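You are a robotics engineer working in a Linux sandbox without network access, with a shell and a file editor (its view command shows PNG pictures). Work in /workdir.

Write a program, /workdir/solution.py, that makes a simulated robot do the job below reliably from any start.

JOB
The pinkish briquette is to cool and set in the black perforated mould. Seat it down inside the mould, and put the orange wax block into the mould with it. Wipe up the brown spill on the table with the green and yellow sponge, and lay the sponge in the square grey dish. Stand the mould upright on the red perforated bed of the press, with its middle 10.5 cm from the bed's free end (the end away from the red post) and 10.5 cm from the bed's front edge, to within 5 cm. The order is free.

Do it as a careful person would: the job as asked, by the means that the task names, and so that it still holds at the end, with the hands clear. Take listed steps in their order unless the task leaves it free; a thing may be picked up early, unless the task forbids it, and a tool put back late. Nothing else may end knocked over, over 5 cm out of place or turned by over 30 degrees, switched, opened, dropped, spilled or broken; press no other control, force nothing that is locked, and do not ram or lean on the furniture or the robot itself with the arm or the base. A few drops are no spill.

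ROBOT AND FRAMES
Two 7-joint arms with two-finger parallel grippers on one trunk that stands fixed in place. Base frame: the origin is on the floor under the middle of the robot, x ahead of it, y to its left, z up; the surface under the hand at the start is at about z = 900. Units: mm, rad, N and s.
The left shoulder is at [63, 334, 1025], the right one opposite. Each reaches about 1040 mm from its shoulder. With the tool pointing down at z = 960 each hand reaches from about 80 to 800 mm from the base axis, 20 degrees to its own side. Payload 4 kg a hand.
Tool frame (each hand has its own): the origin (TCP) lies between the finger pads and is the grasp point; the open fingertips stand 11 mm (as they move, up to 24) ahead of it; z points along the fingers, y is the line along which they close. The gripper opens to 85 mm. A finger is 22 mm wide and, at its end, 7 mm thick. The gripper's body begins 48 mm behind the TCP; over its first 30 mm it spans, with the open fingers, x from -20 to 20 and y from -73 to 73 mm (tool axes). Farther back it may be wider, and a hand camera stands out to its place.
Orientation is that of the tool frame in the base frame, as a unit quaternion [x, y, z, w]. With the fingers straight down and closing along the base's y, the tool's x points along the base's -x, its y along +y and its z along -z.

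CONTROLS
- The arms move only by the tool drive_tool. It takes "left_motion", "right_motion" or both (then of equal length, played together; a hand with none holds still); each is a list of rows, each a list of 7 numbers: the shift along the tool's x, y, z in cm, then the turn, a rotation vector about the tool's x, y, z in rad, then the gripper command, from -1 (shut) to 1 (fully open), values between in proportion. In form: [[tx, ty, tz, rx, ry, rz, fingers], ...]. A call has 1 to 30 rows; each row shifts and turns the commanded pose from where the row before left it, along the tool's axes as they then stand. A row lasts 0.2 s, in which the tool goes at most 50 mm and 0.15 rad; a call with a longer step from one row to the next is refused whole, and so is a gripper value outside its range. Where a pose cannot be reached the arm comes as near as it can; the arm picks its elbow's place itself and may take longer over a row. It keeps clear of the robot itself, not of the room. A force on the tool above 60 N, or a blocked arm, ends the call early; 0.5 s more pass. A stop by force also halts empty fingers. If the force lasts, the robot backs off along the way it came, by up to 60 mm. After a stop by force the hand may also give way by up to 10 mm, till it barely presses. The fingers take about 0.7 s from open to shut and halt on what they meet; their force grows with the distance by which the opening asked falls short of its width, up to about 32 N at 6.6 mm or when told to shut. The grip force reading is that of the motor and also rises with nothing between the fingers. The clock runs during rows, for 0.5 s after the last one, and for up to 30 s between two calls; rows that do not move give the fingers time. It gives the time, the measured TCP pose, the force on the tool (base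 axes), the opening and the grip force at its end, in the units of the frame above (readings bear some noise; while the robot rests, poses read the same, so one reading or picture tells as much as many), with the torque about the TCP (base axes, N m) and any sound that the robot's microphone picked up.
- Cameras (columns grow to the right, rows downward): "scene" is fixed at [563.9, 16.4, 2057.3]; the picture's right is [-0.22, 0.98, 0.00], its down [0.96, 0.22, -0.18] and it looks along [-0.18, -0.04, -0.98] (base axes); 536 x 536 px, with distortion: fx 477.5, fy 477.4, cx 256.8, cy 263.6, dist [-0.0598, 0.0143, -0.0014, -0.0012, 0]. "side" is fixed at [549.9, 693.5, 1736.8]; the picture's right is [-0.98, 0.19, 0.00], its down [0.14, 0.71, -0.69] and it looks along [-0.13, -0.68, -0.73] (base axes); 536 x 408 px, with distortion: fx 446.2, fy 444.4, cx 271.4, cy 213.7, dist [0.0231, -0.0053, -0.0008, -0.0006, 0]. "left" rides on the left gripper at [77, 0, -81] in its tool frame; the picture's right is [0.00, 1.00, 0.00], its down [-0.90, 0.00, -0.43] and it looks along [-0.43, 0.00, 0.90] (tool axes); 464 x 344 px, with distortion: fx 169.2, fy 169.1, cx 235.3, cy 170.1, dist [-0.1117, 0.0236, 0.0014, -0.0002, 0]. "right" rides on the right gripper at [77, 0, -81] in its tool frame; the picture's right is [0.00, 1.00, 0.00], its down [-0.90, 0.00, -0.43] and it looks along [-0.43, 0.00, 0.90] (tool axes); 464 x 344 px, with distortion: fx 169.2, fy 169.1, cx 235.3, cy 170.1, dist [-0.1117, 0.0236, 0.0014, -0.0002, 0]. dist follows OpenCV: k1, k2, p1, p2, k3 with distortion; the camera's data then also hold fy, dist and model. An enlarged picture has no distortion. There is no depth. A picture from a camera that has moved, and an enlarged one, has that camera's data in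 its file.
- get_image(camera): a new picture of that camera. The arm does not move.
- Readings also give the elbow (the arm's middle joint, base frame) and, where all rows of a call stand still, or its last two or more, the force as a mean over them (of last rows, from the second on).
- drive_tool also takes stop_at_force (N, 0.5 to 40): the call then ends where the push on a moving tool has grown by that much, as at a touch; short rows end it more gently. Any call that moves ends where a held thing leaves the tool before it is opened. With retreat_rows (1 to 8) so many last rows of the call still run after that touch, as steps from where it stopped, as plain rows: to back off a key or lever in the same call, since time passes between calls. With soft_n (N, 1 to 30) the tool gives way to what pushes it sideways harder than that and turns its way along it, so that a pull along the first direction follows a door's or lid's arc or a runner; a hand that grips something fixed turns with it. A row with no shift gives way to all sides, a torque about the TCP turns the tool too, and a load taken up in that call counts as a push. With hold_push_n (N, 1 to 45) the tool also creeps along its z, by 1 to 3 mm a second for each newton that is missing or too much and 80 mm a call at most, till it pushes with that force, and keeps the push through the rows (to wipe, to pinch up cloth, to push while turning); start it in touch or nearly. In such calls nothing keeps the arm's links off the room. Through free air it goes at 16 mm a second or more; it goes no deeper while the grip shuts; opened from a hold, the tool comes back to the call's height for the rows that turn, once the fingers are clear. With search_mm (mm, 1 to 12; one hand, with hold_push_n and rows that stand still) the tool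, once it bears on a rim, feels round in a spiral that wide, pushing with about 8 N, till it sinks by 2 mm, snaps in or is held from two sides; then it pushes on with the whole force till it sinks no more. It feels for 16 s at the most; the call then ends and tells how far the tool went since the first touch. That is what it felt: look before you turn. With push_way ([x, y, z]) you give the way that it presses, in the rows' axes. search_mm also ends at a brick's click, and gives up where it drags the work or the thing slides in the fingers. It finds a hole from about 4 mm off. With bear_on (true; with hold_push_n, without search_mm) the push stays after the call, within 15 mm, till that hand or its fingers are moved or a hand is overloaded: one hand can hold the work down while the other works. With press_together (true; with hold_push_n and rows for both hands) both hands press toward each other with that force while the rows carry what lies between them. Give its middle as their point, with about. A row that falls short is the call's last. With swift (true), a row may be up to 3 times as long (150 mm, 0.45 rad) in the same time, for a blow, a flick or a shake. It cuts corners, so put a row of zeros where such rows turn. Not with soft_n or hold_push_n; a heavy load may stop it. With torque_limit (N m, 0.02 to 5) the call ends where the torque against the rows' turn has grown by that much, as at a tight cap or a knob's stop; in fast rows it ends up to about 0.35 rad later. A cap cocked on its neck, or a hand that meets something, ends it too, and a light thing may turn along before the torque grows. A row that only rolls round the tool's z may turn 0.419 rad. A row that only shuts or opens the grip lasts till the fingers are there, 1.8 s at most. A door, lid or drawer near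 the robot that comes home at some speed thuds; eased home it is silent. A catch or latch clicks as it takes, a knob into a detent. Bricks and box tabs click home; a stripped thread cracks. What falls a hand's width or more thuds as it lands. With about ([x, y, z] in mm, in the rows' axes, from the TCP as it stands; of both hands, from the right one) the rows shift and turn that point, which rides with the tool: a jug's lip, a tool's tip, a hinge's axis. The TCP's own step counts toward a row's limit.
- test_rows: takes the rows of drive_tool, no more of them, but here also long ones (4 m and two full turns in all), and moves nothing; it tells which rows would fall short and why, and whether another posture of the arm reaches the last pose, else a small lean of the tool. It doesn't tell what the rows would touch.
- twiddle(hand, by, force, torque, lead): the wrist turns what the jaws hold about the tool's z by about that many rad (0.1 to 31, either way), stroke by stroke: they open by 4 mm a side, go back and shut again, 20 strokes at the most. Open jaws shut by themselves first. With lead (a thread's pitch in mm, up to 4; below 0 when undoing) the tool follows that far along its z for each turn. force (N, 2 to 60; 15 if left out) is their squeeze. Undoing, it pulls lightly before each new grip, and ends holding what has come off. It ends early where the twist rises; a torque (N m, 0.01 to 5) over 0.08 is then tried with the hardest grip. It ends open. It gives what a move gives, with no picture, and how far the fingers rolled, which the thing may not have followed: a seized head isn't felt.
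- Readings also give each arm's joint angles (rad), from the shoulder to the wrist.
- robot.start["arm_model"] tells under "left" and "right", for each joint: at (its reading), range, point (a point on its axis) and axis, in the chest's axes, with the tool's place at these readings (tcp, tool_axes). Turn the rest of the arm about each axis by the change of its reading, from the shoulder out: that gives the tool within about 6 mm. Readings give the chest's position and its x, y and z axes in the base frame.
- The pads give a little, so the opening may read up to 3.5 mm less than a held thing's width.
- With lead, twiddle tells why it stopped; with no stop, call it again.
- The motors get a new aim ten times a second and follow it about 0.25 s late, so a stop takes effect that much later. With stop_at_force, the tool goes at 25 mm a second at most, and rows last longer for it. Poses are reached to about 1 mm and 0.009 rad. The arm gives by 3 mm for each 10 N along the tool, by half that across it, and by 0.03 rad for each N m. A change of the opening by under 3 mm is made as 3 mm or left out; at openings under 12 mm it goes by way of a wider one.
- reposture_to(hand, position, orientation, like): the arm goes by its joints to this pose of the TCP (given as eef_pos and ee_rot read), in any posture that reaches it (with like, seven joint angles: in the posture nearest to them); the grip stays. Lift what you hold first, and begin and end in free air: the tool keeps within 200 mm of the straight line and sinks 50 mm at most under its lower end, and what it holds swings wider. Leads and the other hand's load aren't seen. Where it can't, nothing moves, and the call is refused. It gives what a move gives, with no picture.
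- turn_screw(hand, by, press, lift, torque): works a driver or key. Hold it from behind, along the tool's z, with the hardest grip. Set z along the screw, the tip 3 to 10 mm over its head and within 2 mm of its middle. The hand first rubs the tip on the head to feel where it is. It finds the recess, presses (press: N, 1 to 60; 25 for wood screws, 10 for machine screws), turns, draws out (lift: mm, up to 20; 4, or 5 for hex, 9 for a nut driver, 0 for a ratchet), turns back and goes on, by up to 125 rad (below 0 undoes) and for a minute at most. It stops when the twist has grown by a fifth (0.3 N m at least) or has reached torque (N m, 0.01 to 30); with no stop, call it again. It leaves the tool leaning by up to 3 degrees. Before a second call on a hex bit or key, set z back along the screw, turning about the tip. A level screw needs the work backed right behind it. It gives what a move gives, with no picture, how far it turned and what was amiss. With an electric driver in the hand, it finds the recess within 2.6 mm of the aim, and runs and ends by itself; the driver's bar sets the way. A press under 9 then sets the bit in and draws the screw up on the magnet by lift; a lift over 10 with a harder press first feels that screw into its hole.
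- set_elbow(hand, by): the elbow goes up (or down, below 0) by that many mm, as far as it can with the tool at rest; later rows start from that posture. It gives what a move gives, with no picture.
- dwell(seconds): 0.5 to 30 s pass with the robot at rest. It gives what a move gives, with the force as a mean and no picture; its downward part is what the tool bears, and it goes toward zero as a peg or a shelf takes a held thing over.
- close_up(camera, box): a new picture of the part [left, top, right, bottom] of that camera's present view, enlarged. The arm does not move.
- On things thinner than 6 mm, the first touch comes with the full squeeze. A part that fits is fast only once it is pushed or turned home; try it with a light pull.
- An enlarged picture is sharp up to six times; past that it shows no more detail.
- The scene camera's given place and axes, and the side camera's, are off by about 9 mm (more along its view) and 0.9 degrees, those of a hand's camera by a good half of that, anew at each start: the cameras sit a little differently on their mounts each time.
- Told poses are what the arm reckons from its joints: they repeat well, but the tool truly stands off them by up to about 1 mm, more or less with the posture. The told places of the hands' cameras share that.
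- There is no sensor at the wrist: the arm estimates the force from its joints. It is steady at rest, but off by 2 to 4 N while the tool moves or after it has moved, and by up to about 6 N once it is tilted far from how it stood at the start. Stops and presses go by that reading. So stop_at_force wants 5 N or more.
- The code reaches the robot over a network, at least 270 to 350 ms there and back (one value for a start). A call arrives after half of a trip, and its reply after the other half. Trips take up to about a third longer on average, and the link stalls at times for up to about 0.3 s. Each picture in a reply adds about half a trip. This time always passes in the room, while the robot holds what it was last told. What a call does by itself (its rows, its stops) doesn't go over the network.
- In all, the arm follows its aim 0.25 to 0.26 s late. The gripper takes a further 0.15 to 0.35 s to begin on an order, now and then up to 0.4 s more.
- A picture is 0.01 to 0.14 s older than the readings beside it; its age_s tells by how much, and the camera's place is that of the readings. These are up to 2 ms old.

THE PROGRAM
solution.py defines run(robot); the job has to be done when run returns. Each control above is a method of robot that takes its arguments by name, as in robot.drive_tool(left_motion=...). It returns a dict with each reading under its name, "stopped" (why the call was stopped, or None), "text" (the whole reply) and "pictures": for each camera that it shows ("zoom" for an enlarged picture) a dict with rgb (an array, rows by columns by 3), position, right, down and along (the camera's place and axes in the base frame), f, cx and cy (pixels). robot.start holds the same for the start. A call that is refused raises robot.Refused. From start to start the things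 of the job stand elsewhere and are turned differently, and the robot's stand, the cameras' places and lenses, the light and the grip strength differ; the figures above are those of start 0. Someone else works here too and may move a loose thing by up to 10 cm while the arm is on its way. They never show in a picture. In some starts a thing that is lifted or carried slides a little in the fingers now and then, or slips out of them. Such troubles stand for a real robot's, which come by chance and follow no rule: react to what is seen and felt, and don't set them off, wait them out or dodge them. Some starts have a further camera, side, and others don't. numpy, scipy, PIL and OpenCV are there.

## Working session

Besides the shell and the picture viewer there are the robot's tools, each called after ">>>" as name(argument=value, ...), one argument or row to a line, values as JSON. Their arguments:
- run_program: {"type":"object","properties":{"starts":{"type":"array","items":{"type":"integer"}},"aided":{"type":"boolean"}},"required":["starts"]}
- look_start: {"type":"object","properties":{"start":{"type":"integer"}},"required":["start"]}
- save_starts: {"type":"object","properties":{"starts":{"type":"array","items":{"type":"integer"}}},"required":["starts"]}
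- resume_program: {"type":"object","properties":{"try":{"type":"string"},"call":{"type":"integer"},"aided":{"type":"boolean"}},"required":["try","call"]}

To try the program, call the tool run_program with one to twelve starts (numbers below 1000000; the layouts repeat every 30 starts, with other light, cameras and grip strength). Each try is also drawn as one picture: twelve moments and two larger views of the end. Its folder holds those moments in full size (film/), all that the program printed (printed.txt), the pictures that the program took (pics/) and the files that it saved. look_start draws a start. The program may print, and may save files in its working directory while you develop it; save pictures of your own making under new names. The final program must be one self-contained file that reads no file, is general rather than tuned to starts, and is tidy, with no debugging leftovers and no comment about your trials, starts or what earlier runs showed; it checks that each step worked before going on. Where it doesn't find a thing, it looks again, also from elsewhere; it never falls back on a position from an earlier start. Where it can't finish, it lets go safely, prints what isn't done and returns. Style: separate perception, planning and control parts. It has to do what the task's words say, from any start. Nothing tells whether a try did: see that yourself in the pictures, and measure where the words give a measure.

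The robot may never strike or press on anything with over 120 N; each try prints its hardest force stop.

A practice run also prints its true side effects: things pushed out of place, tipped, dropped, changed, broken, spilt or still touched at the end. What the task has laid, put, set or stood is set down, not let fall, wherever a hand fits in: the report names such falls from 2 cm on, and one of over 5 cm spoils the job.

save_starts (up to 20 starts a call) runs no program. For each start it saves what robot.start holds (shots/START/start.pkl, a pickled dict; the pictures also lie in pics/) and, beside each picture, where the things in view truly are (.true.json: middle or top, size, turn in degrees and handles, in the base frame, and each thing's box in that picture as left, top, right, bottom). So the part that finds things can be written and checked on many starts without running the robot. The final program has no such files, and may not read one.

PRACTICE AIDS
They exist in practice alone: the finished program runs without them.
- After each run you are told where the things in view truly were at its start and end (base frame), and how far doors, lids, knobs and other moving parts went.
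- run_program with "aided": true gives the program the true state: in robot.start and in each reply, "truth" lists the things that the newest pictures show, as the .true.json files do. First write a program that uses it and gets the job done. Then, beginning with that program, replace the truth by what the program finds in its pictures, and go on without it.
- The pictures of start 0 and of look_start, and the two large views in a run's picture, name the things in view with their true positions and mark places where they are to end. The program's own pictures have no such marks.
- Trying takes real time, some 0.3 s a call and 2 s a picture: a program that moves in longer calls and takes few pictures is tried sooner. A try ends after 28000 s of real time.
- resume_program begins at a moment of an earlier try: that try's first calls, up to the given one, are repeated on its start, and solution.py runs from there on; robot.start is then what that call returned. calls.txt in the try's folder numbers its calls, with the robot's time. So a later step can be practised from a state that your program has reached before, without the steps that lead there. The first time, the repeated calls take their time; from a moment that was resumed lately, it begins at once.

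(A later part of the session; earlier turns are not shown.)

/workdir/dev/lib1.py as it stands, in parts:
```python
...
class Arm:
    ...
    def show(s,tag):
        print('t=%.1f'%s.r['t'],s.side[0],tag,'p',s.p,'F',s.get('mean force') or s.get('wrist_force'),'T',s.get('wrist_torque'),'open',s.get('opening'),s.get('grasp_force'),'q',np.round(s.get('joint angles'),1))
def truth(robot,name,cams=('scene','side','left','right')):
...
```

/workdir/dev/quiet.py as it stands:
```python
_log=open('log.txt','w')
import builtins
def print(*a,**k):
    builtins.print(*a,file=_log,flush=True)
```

```bash
cd /workdir; ls runs | tail -5; cut -c1-210 runs/010_start2/log.txt | head -150
```

```text
009_start12
009_start5
009_start9
010_start2
010_start3
t=3.3 r  move err [0.8 0.  0.1] 0.006 p [ 350.8 -250.  1180.1] F [0.2, -0.3, -0.1] T [0.11, -0.04, 0.05] open 85.2 0.1 q [ 0.2 -0.1  0.3  1.6 -0.4  1.7  1.7]
t=4.8 r  rest p [ 350.7 -249.8 1180.2] F [0.4, -0.35, -0.02] T [0.12, 0.02, 0.05] open 85.2 0.0 q [ 0.2 -0.1  0.3  1.6 -0.4  1.7  1.7]
t=8.7 r  move err [-0.2 -0.7  0.5] 0.002 p [ 419.8 -250.7 1180.5] F [0.1, 1.0, 0.0] T [0.24, -0.02, -0.14] open 85.2 0.0 q [-0.  -0.2 -0.3  1.7  0.1  1.2 -0.3]
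t=10.2 r  rest p [ 419.5 -250.8 1180.2] F [-0.16, 1.2, 0.64] T [0.21, -0.05, -0.14] open 85.2 0.0 q [-0.  -0.2 -0.3  1.7  0.1  1.2 -0.3]
t=14.1 r  move err [-0.1  0.2 -0.6] 0.004 p [ 349.9 -309.8 1169.4] F [-0.7, -0.7, 0.2] T [0.33, -0.06, 0.13] open 85.2 0.0 q [-0.1 -0.  -0.5  1.5  0.2  1.7 -1.7]
t=15.6 r  rest p [ 349.4 -309.8 1170.5] F [-0.73, -1.6, 0.34] T [0.43, -0.01, 0.09] open 85.2 0.1 q [-0.1 -0.  -0.5  1.5  0.2  1.7 -1.7]
t=20.1 r  move err [ 0.3  0.7 -1. ] 0.004 p [ 380.3 -249.3 1149. ] F [-2.9, -0.8, 0.1] T [0.14, -0.31, 0.15] open 85.2 0.1 q [-0.1  0.1 -0.4  1.4  0.1  1.7  0.2]
t=21.7 r  rest p [ 380.4 -249.5 1149.5] F [-1.68, -0.78, 0.14] T [0.08, -0.16, 0.11] open 85.2 0.0 q [-0.1  0.1 -0.4  1.4  0.1  1.7  0.2]
t=25.0 r  move err [-0.1 -0.9 -0.2] 0.007 p [ 279.9 -450.9 1199.8] F [0.0, -0.9, 0.2] T [0.19, -0.01, 0.1] open 85.2 0.0 q [-0.  -0.2  0.4  1.5  0.1  1.8  2. ]
t=28.6 l  move err [ 0.1  0.3 -0.3] 0.008 p [ 350.1  200.3 1179.7] F [1.5, 0.4, 0.6] T [-0.08, 0.02, 0.03] open 85.2 0.1 q [ 0.2 -0.1  0.2  1.6 -0.4  1.6  1.5]
t=30.1 l  rest p [ 350.   200.2 1179.8] F [1.67, 0.43, 0.37] T [-0.07, 0.0, -0.01] open 85.2 0.2 q [ 0.2 -0.1  0.2  1.6 -0.4  1.6  1.5]
t=34.0 l  move err [-0.2  0.1  0.8] 0.003 p [ 419.8  200.1 1180.8] F [0.3, -0.2, 2.3] T [-0.03, -0.04, -0.05] open 85.2 0.0 q [ 0.  -0.1 -0.4  1.6  0.1  1.2 -0.5]
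t=35.5 l  rest p [ 419.5  200.  1180.7] F [0.25, -0.08, 2.23] T [-0.04, -0.04, -0.04] open 85.2 0.1 q [ 0.  -0.1 -0.4  1.6  0.1  1.2 -0.5]
t=39.1 l  move err [ 0.3 -0.8 -0.1] 0.009 p [ 350.3  259.2 1169.9] F [1.1, 0.2, 0.0] T [-0.13, 0.13, 0.2] open 85.2 0.0 q [-0.   0.  -0.5  1.5  0.3  1.7 -1.9]
t=40.6 l  rest p [ 350.   258.6 1170. ] F [1.04, 0.02, -0.2] T [-0.11, 0.11, 0.18] open 85.2 0.1 q [-0.   0.  -0.5  1.5  0.3  1.7 -1.9]
t=45.1 l  move err [-0.1  0.4 -0.3] 0.007 p [ 379.9  200.4 1149.7] F [2.1, 1.0, -0.2] T [-0.29, 0.32, 0.1] open 85.2 0.1 q [ 0.   0.2 -0.5  1.4  0.1  1.7  0.1]
t=46.6 l  rest p [ 379.8  200.6 1149.6] F [2.01, 1.03, -0.17] T [-0.29, 0.31, 0.08] open 85.2 0.0 q [ 0.   0.2 -0.5  1.4  0.1  1.7  0. ]
t=50.3 l  move err [-0.1  0.2 -0.8] 0.011 p [ 279.9  450.2 1199.2] F [1.0, 0.6, 0.0] T [-0.11, 0.13, -0.06] open 85.2 0.1 q [ 0.2 -0.2  0.6  1.5  0.1  1.8  1.9]
     truth mould0 {'name': 'briquette mould', 'centre': [392.0, 73.0, 950.0], 'yaw': -1.0, 'tilt': 0}
t=52.9 l  grip 85.0 p [ 279.6  450.1 1199.3] F [0.65, 0.28, 0.26] T [-0.08, 0.04, -0.05] open 85.2 0.0 q [ 0.2 -0.2  0.6  1.5  0.1  1.8  1.9]
t=59.4 l  move err [ 0.9 -0.5  0.6] 0.003 p [ 412.9   72.2 1130.6] F [0.5, 0.3, 1.5] T [-0.21, 0.11, 0.14] open 85.2 0.0 q [ 0.7  0.6 -0.3  0.9  0.5  2.1 -2.4]
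     truth mould1 {'name': 'briquette mould', 'centre': [392.0, 73.0, 950.0], 'yaw': -1.0, 'tilt': 0}
t=62.1 l  grip 25.0 p [ 413.    72.5 1130.9] F [0.5, 0.29, 1.48] T [-0.18, 0.12, 0.14] open 24.7 0.1 q [ 0.7  0.6 -0.3  0.9  0.5  2.1 -2.4]
t=63.6 l  move err [ 0.2  0.3 -0.3] 0.003 p [ 458.2   72.1 1044.7] F [0.4, 0.0, 1.6] T [-0.07, 0.11, 0.09] open 24.7 0.0 q [ 0.7  0.7 -0.2  1.   0.5  1.8 -2.4]
     truth mould2 {'name': 'briquette mould', 'centre': [392.0, 73.0, 950.0], 'yaw': -1.0, 'tilt': 0}
t=65.3 l  move err [ 0.3 -0.4  0.4] 0.003 p [ 458.2   68.4 1045.4] F [0.2, 0.4, 0.8] T [-0.11, 0.09, 0.04] open 24.7 0.0 q [ 0.7  0.7 -0.2  1.   0.5  1.9 -2.4]
t=68.8 l  move err [-0.3  0.2 -0.9] 0.002 p [457.6  69.  982.1] F [-0.3, 1.0, 1.5] T [-0.25, -0.11, -0.06] open 24.7 0.1 q [ 0.7  0.7 -0.3  1.2  0.5  1.7 -2.5]
t=70.7 l  grip 0.0 p [457.7  68.9 982.4] F [-0.06, 1.08, 1.38] T [-0.26, -0.08, -0.13] open 4.1 35.5 q [ 0.7  0.7 -0.3  1.2  0.5  1.7 -2.5]
     truth mould_gripped {'name': 'briquette mould', 'centre': [392.0, 73.0, 950.0], 'yaw': -1.0, 'tilt': 0}
t=74.1 l  move err [ 0.8 -0.2  0.1] 0.005 p [ 458.7   68.6 1063.1] F [0.1, -0.5, -9.0] T [-0.03, -0.43, 0.03] open 4.1 35.7 q [ 0.7  0.7 -0.2  1.   0.5  1.9 -2.4]
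t=75.6 l  rest p [ 458.    69.  1063.3] F [-0.04, -0.1, -8.88] T [-0.09, -0.49, 0.05] open 4.1 36.3 q [ 0.7  0.7 -0.2  1.   0.5  1.9 -2.4]
     truth mould_lifted {'name': 'briquette mould', 'centre': [392.0, 73.0, 1030.0], 'yaw': -1.0, 'tilt': 1}
t=81.7 l  move err [-0.1  0.1  0.3] 0.012 p [ 506.9   79.1 1063.3] F [0.1, -0.6, -7.2] T [-0.33, -0.01, 0.15] open 4.1 36.0 q [ 0.2  0.3 -0.6  1.7  0.6  0.9 -1.1]
     truth mould_mid {'name': 'briquette mould', 'centre': [510.0, 145.0, 1027.0], 'yaw': -90.0, 'tilt': 1}
t=86.1 l  move err [-0.4 -2.4 -0.4] 0.011 p [ 773.6  106.6 1062.6] F [-1.1, 0.2, -6.6] T [-0.39, 0.02, -0.04] open 4.1 36.4 q [ 0.2  0.8 -0.6  0.8  0.7  1.2 -0.6]
t=88.4 l  rest p [ 774.2  106.4 1063.7] F [-1.16, 0.22, -6.49] T [-0.47, -0.2, -0.11] open 4.1 36.0 q [ 0.2  0.8 -0.6  0.8  0.7  1.2 -0.6]
     truth mould_over {'name': 'briquette mould', 'centre': [778.0, 173.0, 1028.0], 'yaw': -90.0, 'tilt': 1}
  STOP stopped in row 12 (left hand): the force on the tool changed by as much as was asked; the commanded pose now lies on the row's line, as far along as the tool got
t=92.4 l  move err [-0.1 -0.3 12.6] 0.008 p [ 773.9  108.7 1030.6] F [-1.7, -1.5, -1.9] T [0.04, -0.11, 0.16] open 4.1 35.9 q [ 0.2  0.8 -0.6  0.9  0.7  1.1 -0.7]
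t=95.4 l  grip 25.0 p [ 774.2  108.7 1029.4] F [-0.62, -1.14, 1.75] T [0.12, -0.03, 0.1] open 24.7 0.0 q [ 0.2  0.8 -0.6  0.9  0.7  1.1 -0.7]
t=96.7 l  move err [ 0.1  0.3 -0.9] 0.003 p [ 747.1  109.3 1089.1] F [0.1, -0.8, 0.4] T [0.02, -0.2, 0.13] open 24.7 0.0 q [ 0.2  0.7 -0.6  0.9  0.7  1.2 -0.6]
t=98.8 l  grip 85.0 p [ 746.9  109.2 1090.4] F [-0.55, -0.9, 0.97] T [0.04, -0.11, 0.15] open 85.2 0.1 q [ 0.2  0.7 -0.6  0.9  0.7  1.2 -0.6]
t=100.0 l  move err [ 0.  -0.1 -0.5] 0.011 p [ 760.   154.9 1124.5] F [-0.5, -0.7, 1.7] T [0.06, -0.13, 0.0] open 85.2 0.1 q [ 0.1  0.7 -0.6  0.9  0.7  1.1 -0.6]
     truth mould_bed {'name': 'briquette mould', 'centre': [777.0, 175.0, 995.0], 'yaw': -90.0, 'tilt': 0}
t=103.0 l  move err [-0.5 -1.1 -1.5] 0.005 p [ 499.5  198.9 1128.5] F [-0.3, -1.7, 2.4] T [0.28, -0.01, 0.14] open 85.2 0.1 q [-0.2 -0.  -0.7  1.8  0.3  0.8 -0.6]
     truth mould_bed_far {'name': 'briquette mould', 'centre': [777.0, 175.0, 995.0], 'yaw': -90.0, 'tilt': 0}
t=105.0 l  grip 85.0 p [ 500.2  198.6 1128.4] F [-0.34, -1.73, 2.37] T [0.3, -0.02, 0.14] open 85.2 0.1 q [-0.2 -0.  -0.7  1.8  0.3  0.8 -0.6]
     truth briq0 {'name': 'wet paper briquette', 'centre': [399.0, 298.0, 928.0], 'yaw': -34.0, 'tilt': 0}
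t=108.1 l  move err [-0.2  0.1  0.4] 0.009 p [ 398.8  298.1 1080.4] F [-0.4, 0.0, 2.2] T [0.04, -0.09, 0.03] open 85.2 0.1 q [-0.1  0.  -0.8  1.9  0.7  1.3 -1.9]
     truth briq1 {'name': 'wet paper briquette', 'centre': [399.0, 298.0, 928.0], 'yaw': -34.0, 'tilt': 0}
t=110.3 l  move err [-0.6 -0.7 -0.3] 0.008 p [398.4 297.3 999.7] F [0.2, -0.2, 1.5] T [-0.06, 0.01, 0.09] open 85.2 0.0 q [-0.1  0.2 -0.9  2.1  0.8  1.2 -2.1]
     truth briq2 {'name': 'wet paper briquette', 'centre': [399.0, 298.0, 928.0], 'yaw': -34.0, 'tilt': 0}
t=112.0 l  move err [ 0.4 -0.4  0.3] 0.005 p [397.9 295.4 990.3] F [0.3, -0.3, 1.0] T [0.05, 0.13, 0.22] open 85.2 0.3 q [-0.1  0.2 -0.8  2.1  0.8  1.2 -2.2]
t=114.3 l  move err [ 0.   0.9 -0.6] 0.005 p [397.5 296.7 959.4] F [0.1, 0.0, 2.2] T [-0.18, -0.02, 0.23] open 85.2 0.1 q [-0.   0.3 -0.8  2.2  0.9  1.1 -2.3]
t=116.5 l  grip 0.0 p [397.3 295.9 959.9] F [0.08, -0.5, 2.43] T [-0.41, 0.03, -0.04] open 79.9 38.7 q [-0.   0.3 -0.8  2.2  0.9  1.1 -2.3]
     truth briq_gripped {'name': 'wet paper briquette', 'centre': [398.0, 298.0, 929.0], 'yaw': -34.0, 'tilt': 0}
t=119.0 l  move err [-0.5  0.   0.1] 0.002 p [ 397.   295.8 1000.1] F [-0.3, -0.5, -6.6] T [-0.03, 0.03, -0.05] open 79.9 38.6 q [-0.1  0.2 -0.8  2.1  0.8  1.2 -2.2]
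t=120.5 l  rest p [396.9 295.7 999.9] F [-0.27, -0.58, -6.63] T [-0.02, 0.02, -0.04] open 79.9 38.0 q [-0.1  0.2 -0.8  2.1  0.8  1.2 -2.2]
     truth briq_lifted {'name': 'wet paper briquette', 'centre': [398.0, 298.0, 969.0], 'yaw': -34.0, 'tilt': 0}
     truth mould_with_briq0 {'name': 'briquette mould', 'centre': [777.0, 175.0, 995.0], 'yaw': -90.0, 'tilt': 0}
t=124.7 l  move err [ 0.7 -0.1 -0.8] 0.005 p [ 490.7   54.9 1019.2] F [-0.7, -0.6, -5.6] T [0.09, 0.0, 0.08] open 79.9 39.0 q [ 0.1  0.4 -1.   1.8  1.1  1.  -1.6]
t=126.6 l  move err [-0.4  0.5 -0.4] 0.005 p [ 519.6   55.5 1124.6] F [0.6, -1.3, -5.4] T [0.14, -0.02, 0.04] open 79.9 38.5 q [-0.   0.4 -1.1  1.5  0.9  1.2 -1.3]
     truth briq_side {'name': 'wet paper briquette', 'centre': [522.0, 56.0, 1093.0], 'yaw': -90.0, 'tilt': 0}
t=128.9 l  move err [-0.4 -0.6  0.5] 0.004 p [ 519.6  154.4 1122.5] F [-0.5, -1.7, -4.8] T [0.15, -0.04, 0.16] open 79.9 38.4 q [-0.5  0.2 -1.3  1.7  0.8  1.  -1. ]
t=132.7 l  move err [0.3 1.7 1. ] 0.002 p [ 774.6  156.7 1123. ] F [0.5, -1.6, -5.6] T [0.17, 0.15, 0.04] open 79.9 38.5 q [-0.   0.8 -1.   0.9  1.   1.2 -0.7]
t=135.0 l  rest p [ 774.7  156.1 1122.3] F [0.43, -1.62, -5.41] T [0.15, 0.13, 0.0] open 79.9 38.5 q [-0.   0.8 -1.   0.9  1.   1.2 -0.7]
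     truth briq_over {'name': 'wet paper briquette', 'centre': [777.0, 156.0, 1090.0], 'yaw': -90.0, 'tilt': 0}
t=136.7 l  move err [ 0.3 -0.5 -0.7] 0.002 p [ 774.6  154.5 1117.3] F [0.1, -0.3, -4.7] T [-0.02, 0.03, 0.21] open 79.9 39.0 q [-0.   0.8 -1.   0.9  1.   1.2 -0.7]
  STOP stopped in row 13 (left hand): the force on the tool changed by as much as was asked; the commanded pose now lies on the row's line, as far along as the tool got
t=140.5 l  move err [-0.7  0.2  7.9] 0.001 p [ 773.6  155.2 1062.9] F [1.5, -0.1, -2.4] T [0.0, 0.08, 0.09] open 79.9 38.8 q [-0.1  0.8 -1.   1.   1.1  1.1 -0.8]
     truth briq_down {'name': 'wet paper briquette', 'centre': [776.0, 156.0, 1031.0], 'yaw': -90.0, 'tilt': 0}
t=142.7 l  grip 85.0 p [ 773.6  154.  1063.2] F [-0.05, 0.26, 0.36] T [-0.08, -0.08, 0.01] open 85.2 0.1 q [-0.1  0.8 -1.   1.   1.1  1.1 -0.8]
t=144.8 l  move err [ 0.5  0.3 -2.2] 0.002 p [ 754.8  155.3 1122.8] F [-0.3, -1.1, 1.4] T [0.19, -0.02, 0.18] open 85.2 0.1 q [-0.1  0.7 -1.   1.   1.   1.2 -0.7]
     truth briq_in {'name': 'wet paper briquette', 'centre': [774.0, 158.0, 977.0], 'yaw': -90.0, 'tilt': 0}
t=148.3 l  move err [0.1 0.6 0.4] 0.003 p [ 500.1  200.6 1130.4] F [-0.3, 0.0, 2.5] T [0.04, -0.02, 0.08] open 85.2 0.0 q [-1.1  0.1 -1.7  1.8  0.5  0.9 -0.8]
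     truth wax0 {'name': 'wax block', 'centre': [590.0, 250.0, 911.0], 'yaw': -90.0, 'tilt': 0}
t=153.5 l  move err [-1.4  0.1  0.9] 0.004 p [ 558.6  250.1 1100.9] F [0.7, 0.3, 0.3] T [-0.03, 0.06, 0.08] open 85.2 0.1 q [ 0.1  0.7 -0.7  1.   0.8  1.9 -2.2]
     truth wax1 {'name': 'wax block', 'centre': [590.0, 250.0, 911.0], 'yaw': -90.0, 'tilt': 0}
t=155.9 l  grip 60.0 p [ 558.7  250.2 1100.7] F [0.74, 0.35, 0.32] T [-0.04, 0.07, 0.08] open 60.5 0.0 q [ 0.1  0.7 -0.7  1.   0.8  1.9 -2.2]
t=157.4 l  move err [ 0.1 -0.1  0.4] 0.005 p [590.1 249.9 990.4] F [0.3, 0.7, 1.1] T [-0.24, 0.15, 0.25] open 60.5 0.1 q [ 0.1  0.8 -0.7  1.1  0.8  1.7 -2.3]
     truth wax2 {'name': 'wax block', 'centre': [590.0, 250.0, 911.0], 'yaw': -90.0, 'tilt': 0}
t=159.1 l  move err [-0.3 -1.3 -0.1] 0.008 p [589.7 242.8 959.9] F [-0.1, -0.4, 0.5] T [-0.04, 0.12, 0.0] open 60.5 0.2 q [ 0.1  0.8 -0.7  1.2  0.8  1.6 -2.3]
t=161.3 l  move err [0.2 1.5 0. ] 0.006 p [590.2 245.6 929. ] F [0.4, 0.2, 1.9] T [-0.24, 0.02, 0.23] open 60.5 0.1 q [ 0.1  0.8 -0.7  1.2  0.8  1.5 -2.4]
t=163.3 l  grip 0.0 p [590.6 245.3 930.3] F [0.86, 0.18, 2.92] T [-0.13, 0.04, 0.14] open 34.8 38.7 q [ 0.1  0.8 -0.7  1.2  0.8  1.5 -2.4]
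     truth wax_gripped {'name': 'wax block', 'centre': [590.0, 250.0, 911.0], 'yaw': -90.0, 'tilt': 0}
t=166.2 l  move err [-0.3 -0.1 -1.2] 0.001 p [ 559.7  249.9 1098.8] F [0.8, -0.1, 0.6] T [0.08, 0.01, 0.07] open 34.8 38.3 q [ 0.1  0.7 -0.7  1.   0.8  1.9 -2.2]
     truth wax_lifted {'name': 'briquette mould', 'centre': [776.0, 175.0, 995.0], 'yaw': -90.0, 'tilt': 0}
t=170.1 l  move err [ 0.2 -0.6 -0.3] 0.002 p [ 580.2  154.4 1099.7] F [0.6, -0.4, 2.2] T [0.03, 0.2, 0.0] open 34.8 38.7 q [-0.3  0.5 -1.2  1.4  0.9  1.3 -1. ]
t=172.6 l  move err [ 0.8  0.3 -1.6] 0.005 p [ 776.8  155.3 1098.4] F [0.5, -0.9, 1.4] T [0.05, 0.12, 0.19] open 34.8 38.8 q [ 0.1  0.9 -1.   0.5  1.   1.5 -0.5]
     truth wax_over {'name': 'wax block', 'centre': [781.0, 156.0, 1077.0], 'yaw': -180.0, 'tilt': 4}
  STOP stopped in row 15 (left hand): the force on the tool changed by as much as was asked; the commanded pose now lies on the row's line, as far along as the tool got
t=177.1 l  move err [-0.7  0.3 16.3] 0.002 p [ 775.3  155.3 1041.3] F [-0.2, 0.1, 2.6] T [0.07, 0.01, 0.07] open 34.8 38.6 q [-0.   0.9 -1.   0.8  1.   1.4 -0.6]
t=178.8 l  grip 48.0 p [ 776.   155.2 1041.3] F [-0.08, -0.73, 1.84] T [0.06, -0.09, 0.11] open 47.5 0.1 q [-0.   0.9 -1.   0.8  1.   1.4 -0.6]
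t=180.5 l  move err [-0.9  0.7 -0.1] 0.002 p [ 755.1  155.7 1119.9] F [-0.8, -0.5, 1.2] T [0.07, -0.27, 0.0] open 47.5 0.1 q [ 0.1  0.9 -1.   0.6  1.   1.5 -0.5]
t=182.4 l  grip 85.0 p [ 755.2  155.7 1119.6] F [-0.79, -0.48, 1.16] T [0.07, -0.27, -0.01] open 85.2 0.0 q [ 0.1  0.9 -1.   0.6  1.   1.5 -0.5]
     truth wax_in {'name': 'wax block', 'centre': [780.0, 156.0, 1017.0], 'yaw': -180.0, 'tilt': 0}
t=186.2 l  move err [ 1.4 -0.4  0.9] 0.005 p [ 501.4  199.6 1130.9] F [0.0, 0.0, 1.1] T [-0.07, -0.06, -0.01] open 85.2 0.1 q [-0.7  0.3 -1.5  1.6  0.6  1.2 -0.8]
t=189.9 l  move err [ 0.1  0.3 -0.3] 0.003 p [ 280.1  450.3 1199.7] F [1.9, 0.6, -0.2] T [-0.03, 0.12, -0.05] open 85.2 0.1 q [-1.6  0.6 -2.2  1.5  0.5  2.   1.2]
t=194.2 r  move err [ 1.2  0.3 -1. ] 0.008 p [ 496.2 -114.7 1079. ] F [0.1, -1.3, -0.3] T [0.48, -0.29, 0.18] open 85.2 0.0 q [ 0.8  0.2  0.2  1.6  0.2  1.1 -0.6]
     truth sponge0 {'name': 'sponge', 'centre': [565.0, -248.0, 916.0], 'corners': [[606.0, -213.0, 903.0], [548.0, -197.0, 903.0], [524.0, -284.0, 929.0], [582.0, -299.0, 903.0]], 'top_z': 932.0}
t=196.8 r  grip 85.0 p [ 495.8 -115.1 1079. ] F [0.31, -0.71, -0.09] T [0.41, -0.24, 0.16] open 85.2 0.0 q [ 0.8  0.2  0.2  1.6  0.2  1.1 -0.6]
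t=199.9 r  move err [ 0.5 -0.6 -1. ] 0.008 p [ 565.5 -248.6 1079. ] F [0.1, -1.3, 0.0] T [0.36, -0.2, 0.19] open 85.2 0.0 q [-0.1  0.4 -0.2  1.2 -0.1  1.4  1.2]
     truth sponge1 {'name': 'sponge', 'centre': [565.0, -248.0, 916.0], 'corners': [[606.0, -213.0, 903.0], [548.0, -197.0, 903.0], [524.0, -284.0, 929.0], [582.0, -299.0, 903.0]], 'top_z': 932.0}
t=202.0 r  move err [ 0.3 -0.1  1.2] 0.011 p [ 565.3 -248.1  991.2] F [1.4, -1.2, -0.1] T [0.29, 0.09, 0.11] open 85.2 0.1 q [-0.1  0.5 -0.2  1.4 -0.1  1.2  1.3]
     truth sponge2 {'name': 'sponge', 'centre': [565.0, -248.0, 916.0], 'corners': [[606.0, -213.0, 903.0], [548.0, -197.0, 903.0], [524.0, -284.0, 929.0], [582.0, -299.0, 903.0]], 'top_z': 932.0}
t=203.7 r  move err [ 0.2  0.  -0.1] 0.004 p [ 565.2 -248.   964.9] F [0.3, -0.6, 2.9] T [0.16, 0.05, 0.13] open 85.2 0.0 q [-0.1  0.5 -0.2  1.5 -0.1  1.1  1.3]
t=206.0 r  move err [-0.2  0.  -0.3] 0.004 p [ 564.8 -248.   929.7] F [0.4, 0.5, 0.5] T [0.14, -0.12, 0.09] open 85.2 0.0 q [-0.1  0.5 -0.2  1.5 -0.1  1.   1.3]
t=207.9 r  grip 54.0 p [ 564.8 -248.   930.9] F [1.0, -0.27, 2.01] T [0.26, 0.03, 0.08] open 55.7 4.5 q [-0.1  0.5 -0.2  1.5 -0.1  1.   1.3]
t=210.0 r  grip 48.0 p [ 565.4 -248.1  931.7] F [0.66, -0.87, 3.66] T [0.25, -0.12, 0.04] open 47.3 7.8 q [-0.1  0.5 -0.2  1.5 -0.1  1.   1.3]
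     truth sponge_gripped {'name': 'sponge', 'centre': [565.0, -248.0, 916.0], 'corners': [[606.0, -213.0, 903.0], [547.0, -197.0, 903.0], [524.0, -282.0, 904.0], [583.0, -298.0, 903.0]], 'top_z': 932.0}
t=212.9 r  move err [-0.6  0.6 -2. ] 0.000 p [ 564.4 -247.4  978. ] F [1.7, 0.5, -0.1] T [0.24, 0.2, 0.1] open 48.7 4.8 q [-0.1  0.5 -0.2  1.5 -0.1  1.1  1.3]
t=214.3 r  rest p [ 564.4 -247.4  977.9] F [1.58, 0.42, -0.08] T [0.24, 0.17, 0.09] open 48.7 4.8 q [-0.1  0.5 -0.2  1.5 -0.1  1.1  1.3]
     truth sponge_lifted {'name': 'sponge', 'centre': [564.0, -247.0, 959.0], 'corners': [[606.0, -213.0, 946.0], [546.0, -197.0, 946.0], [523.0, -281.0, 946.0], [583.0, -297.0, 946.0]], 'top_z': 976.0}
t=217.9 r  move err [ 0.4 -0.4  0.7] 0.005 p [ 450.4 -150.4  980.7] F [1.1, 0.0, 1.0] T [0.27, -0.06, 0.21] open 48.7 5.4 q [ 0.8  0.2  0.4  1.9 -0.   0.9 -0.4]
t=219.2 r  move err [-0.7  0.1 -0.5] 0.002 p [ 449.3 -149.9  944.5] F [1.1, -0.2, 0.6] T [0.41, 0.03, 0.18] open 48.7 5.3 q [ 0.8  0.3  0.4  1.9 -0.   0.8 -0.4]
  STOP stopped in row 7 (right hand): the force on the tool changed by as much as was asked; the commanded pose now lies on the row's line, as far along as the tool got
t=221.7 r  move err [ 0.6  0.6 17.4] 0.006 p [ 450.6 -149.4  932.4] F [1.0, -0.5, 2.1] T [0.28, -0.02, 0.06] open 49.2 6.2 q [ 0.8  0.3  0.4  1.9 -0.   0.7 -0.4]
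t=224.4 r  move err [-1.5 -1.   0.3] 0.004 p [ 538.5 -151.   932.7] F [-2.9, -1.4, 2.6] T [0.35, -0.27, -0.02] open 48.7 6.0 q [ 0.6  0.5  0.4  1.7 -0.1  0.8 -0.3]
t=226.2 r  move err [ 2.2 -1.8 -1.4] 0.005 p [ 542.2 -116.8  931.3] F [-0.7, -4.1, 4.3] T [0.34, -0.18, 0.15] open 49.2 5.6 q [ 0.7  0.5  0.4  1.6 -0.1  0.8 -0.3]
t=229.0 r  move err [ 7.2  2.3 -5.3] 0.016 p [ 457.2 -112.7  926. ] F [7.1, 0.1, 10.1] T [0.15, -0.02, 0.1] open 49.2 7.7 q [ 0.9  0.4  0.4  1.9 -0.   0.7 -0.5]
t=230.7 r  move err [-3.8 -3.4 -0.1] 0.010 p [446.2 -83.4 925.9] F [0.8, -6.0, 9.3] T [0.03, -0.28, 0.11] open 49.2 7.9 q [ 0.9  0.4  0.4  1.8 -0.   0.8 -0.6]
t=233.7 r  move err [-4.6  3.8  4.5] 0.009 p [535.4 -76.2 930.4] F [-2.2, -0.1, 1.5] T [0.22, -0.21, 0.17] open 49.2 6.0 q [ 0.8  0.5  0.3  1.6 -0.1  0.9 -0.4]
     truth sponge_wiped {'name': 'sponge', 'centre': [535.0, -77.0, 916.0], 'corners': [[578.0, -108.0, 928.0], [580.0, -47.0, 929.0], [491.0, -46.0, 904.0], [491.0, -107.0, 903.0]], 'top_z': 932.0}
t=235.6 r  move err [ 0.  -1.7 -1.3] 0.004 p [535.4 -77.9 978.7] F [1.7, -0.8, 0.1] T [0.36, 0.17, 0.23] open 48.7 5.1 q [ 0.8  0.5  0.3  1.5 -0.1  1.  -0.4]
t=238.1 r  move err [-0.1  0.   0.4] 0.003 p [ 494.9 -245.  1040.4] F [0.3, -1.6, 0.2] T [0.32, -0.04, 0.32] open 48.7 5.1 q [ 0.5  0.2  0.4  1.7 -0.1  1.1 -0.1]
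     truth dish0 {'name': 'clip dish', 'centre': [489.0, -498.0, 912.0], 'yaw': -120.0, 'tilt': 0}
t=241.6 r  move err [-0.1  0.3  0.9] 0.005 p [ 448.9 -387.7 1020.9] F [0.0, -0.7, 0.8] T [0.33, -0.18, 0.08] open 48.7 5.4 q [ 0.4  0.1  0.5  1.9  0.   1.  -0.4]
     truth dish1 {'name': 'clip dish', 'centre': [489.0, -498.0, 912.0], 'yaw': -120.0, 'tilt': 0}
t=244.4 r  move err [ 0.6  0.1 -0.9] 0.005 p [ 489.6 -497.9  969.1] F [-0.1, 0.0, 0.0] T [0.14, 0.04, 0.08] open 48.7 4.3 q [ 0.1  0.3  0.6  1.8 -0.2  0.9  0. ]
     truth sponge_over {'name': 'sponge', 'centre': [490.0, -499.0, 951.0], 'corners': [[543.0, -495.0, 939.0], [468.0, -450.0, 938.0], [436.0, -502.0, 963.0], [511.0, -548.0, 938.0]], 'top_z': 968.0}
  STOP stopped in row 11 (right hand): the force on the tool changed by as much as was asked; the commanded pose now lies on the row's line, as far along as the tool got
t=248.3 r  move err [ 0.3  0.1 11.6] 0.006 p [ 489.3 -497.9  936.6] F [-0.4, -1.2, 1.7] T [0.32, -0.11, 0.07] open 48.7 6.2 q [ 0.1  0.4  0.6  1.9 -0.3  0.8  0.1]
t=250.0 r  grip 72.0 p [ 489.4 -497.9  935.7] F [-0.09, -1.08, 0.19] T [0.31, -0.07, 0.05] open 72.0 0.0 q [ 0.1  0.4  0.6  1.9 -0.3  0.8  0.1]
t=251.5 r  move err [-0.6 -0.5  0.1] 0.007 p [ 468.4 -498.5 1040.1] F [1.4, 1.1, -0.1] T [0.16, 0.09, -0.08] open 72.0 0.0 q [ 0.1  0.2  0.6  1.7 -0.1  1.1 -0. ]
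t=253.2 r  grip 85.0 p [ 468.2 -498.5 1039.7] F [0.92, 1.37, 0.43] T [0.13, 0.09, -0.03] open 84.7 0.0 q [ 0.1  0.2  0.6  1.7 -0.1  1.1 -0. ]
     truth sponge_in {'name': 'sponge', 'centre': [489.0, -497.0, 920.0], 'corners': [[543.0, -494.0, 933.0], [466.0, -449.0, 933.0], [435.0, -500.0, 921.0], [512.0, -546.0, 933.0]], 'top_z': 936.0}
t=258.1 r  move err [0.9 0.8 0.9] 0.004 p [ 280.9 -449.2 1200.9] F [1.2, -1.3, -1.6] T [0.28, 0.09, -0.06] open 84.7 0.0 q [ 0.1 -0.2  0.5  1.5  0.1  1.8  1.9]
```

View /workdir/runs/010_start2/film.png

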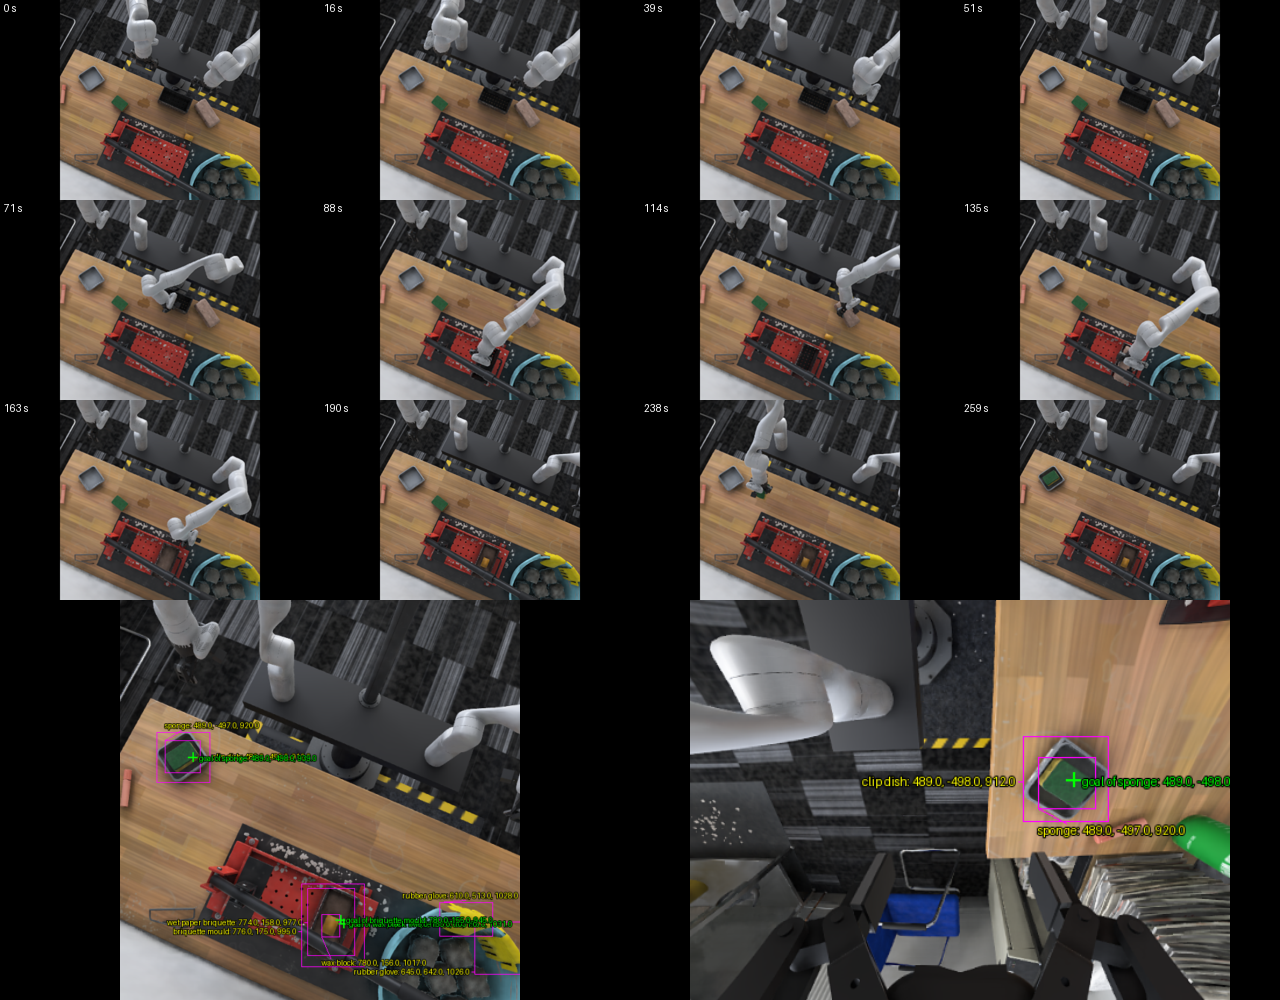

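```bash
cd /workdir; sed -i "s/'q',np.round(s.get('joint angles'),1))/'q',np.round(s.get('joint angles'),1),'el',np.round(s.get('elbow')))/" dev/lib1.py; cat dev/quiet.py dev/lib1.py dev/e6.py > solution.py; ls -la runs/010_start2 | head -20; du -sh runs; df -h /workdir | tail -1
```

```text
total 26436
drwxr-xr-x  4 agent agent     4096 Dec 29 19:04 .
drwxr-xr-x 24 agent agent     4096 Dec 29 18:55 ..
-rw-r--r--  1 agent agent     3124 Jan  1  1970 calls.txt
drwxr-xr-x  2 agent agent     4096 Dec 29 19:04 film
-rw-r--r--  1 agent agent  1307269 Jan  1  1970 film.png
-rw-r--r--  1 agent agent    20250 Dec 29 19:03 log.txt
drwxr-xr-x  2 agent agent     4096 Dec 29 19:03 pics
-rw-r--r--  1 agent agent        0 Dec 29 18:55 printed.txt
-rw-r--r--  1 agent agent 25700792 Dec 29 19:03 rec.pkl
-rw-r--r--  1 agent agent    11604 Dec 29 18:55 solution.py
329M	runs
/dev/vda        252G  1.8G   80G   3% /
```

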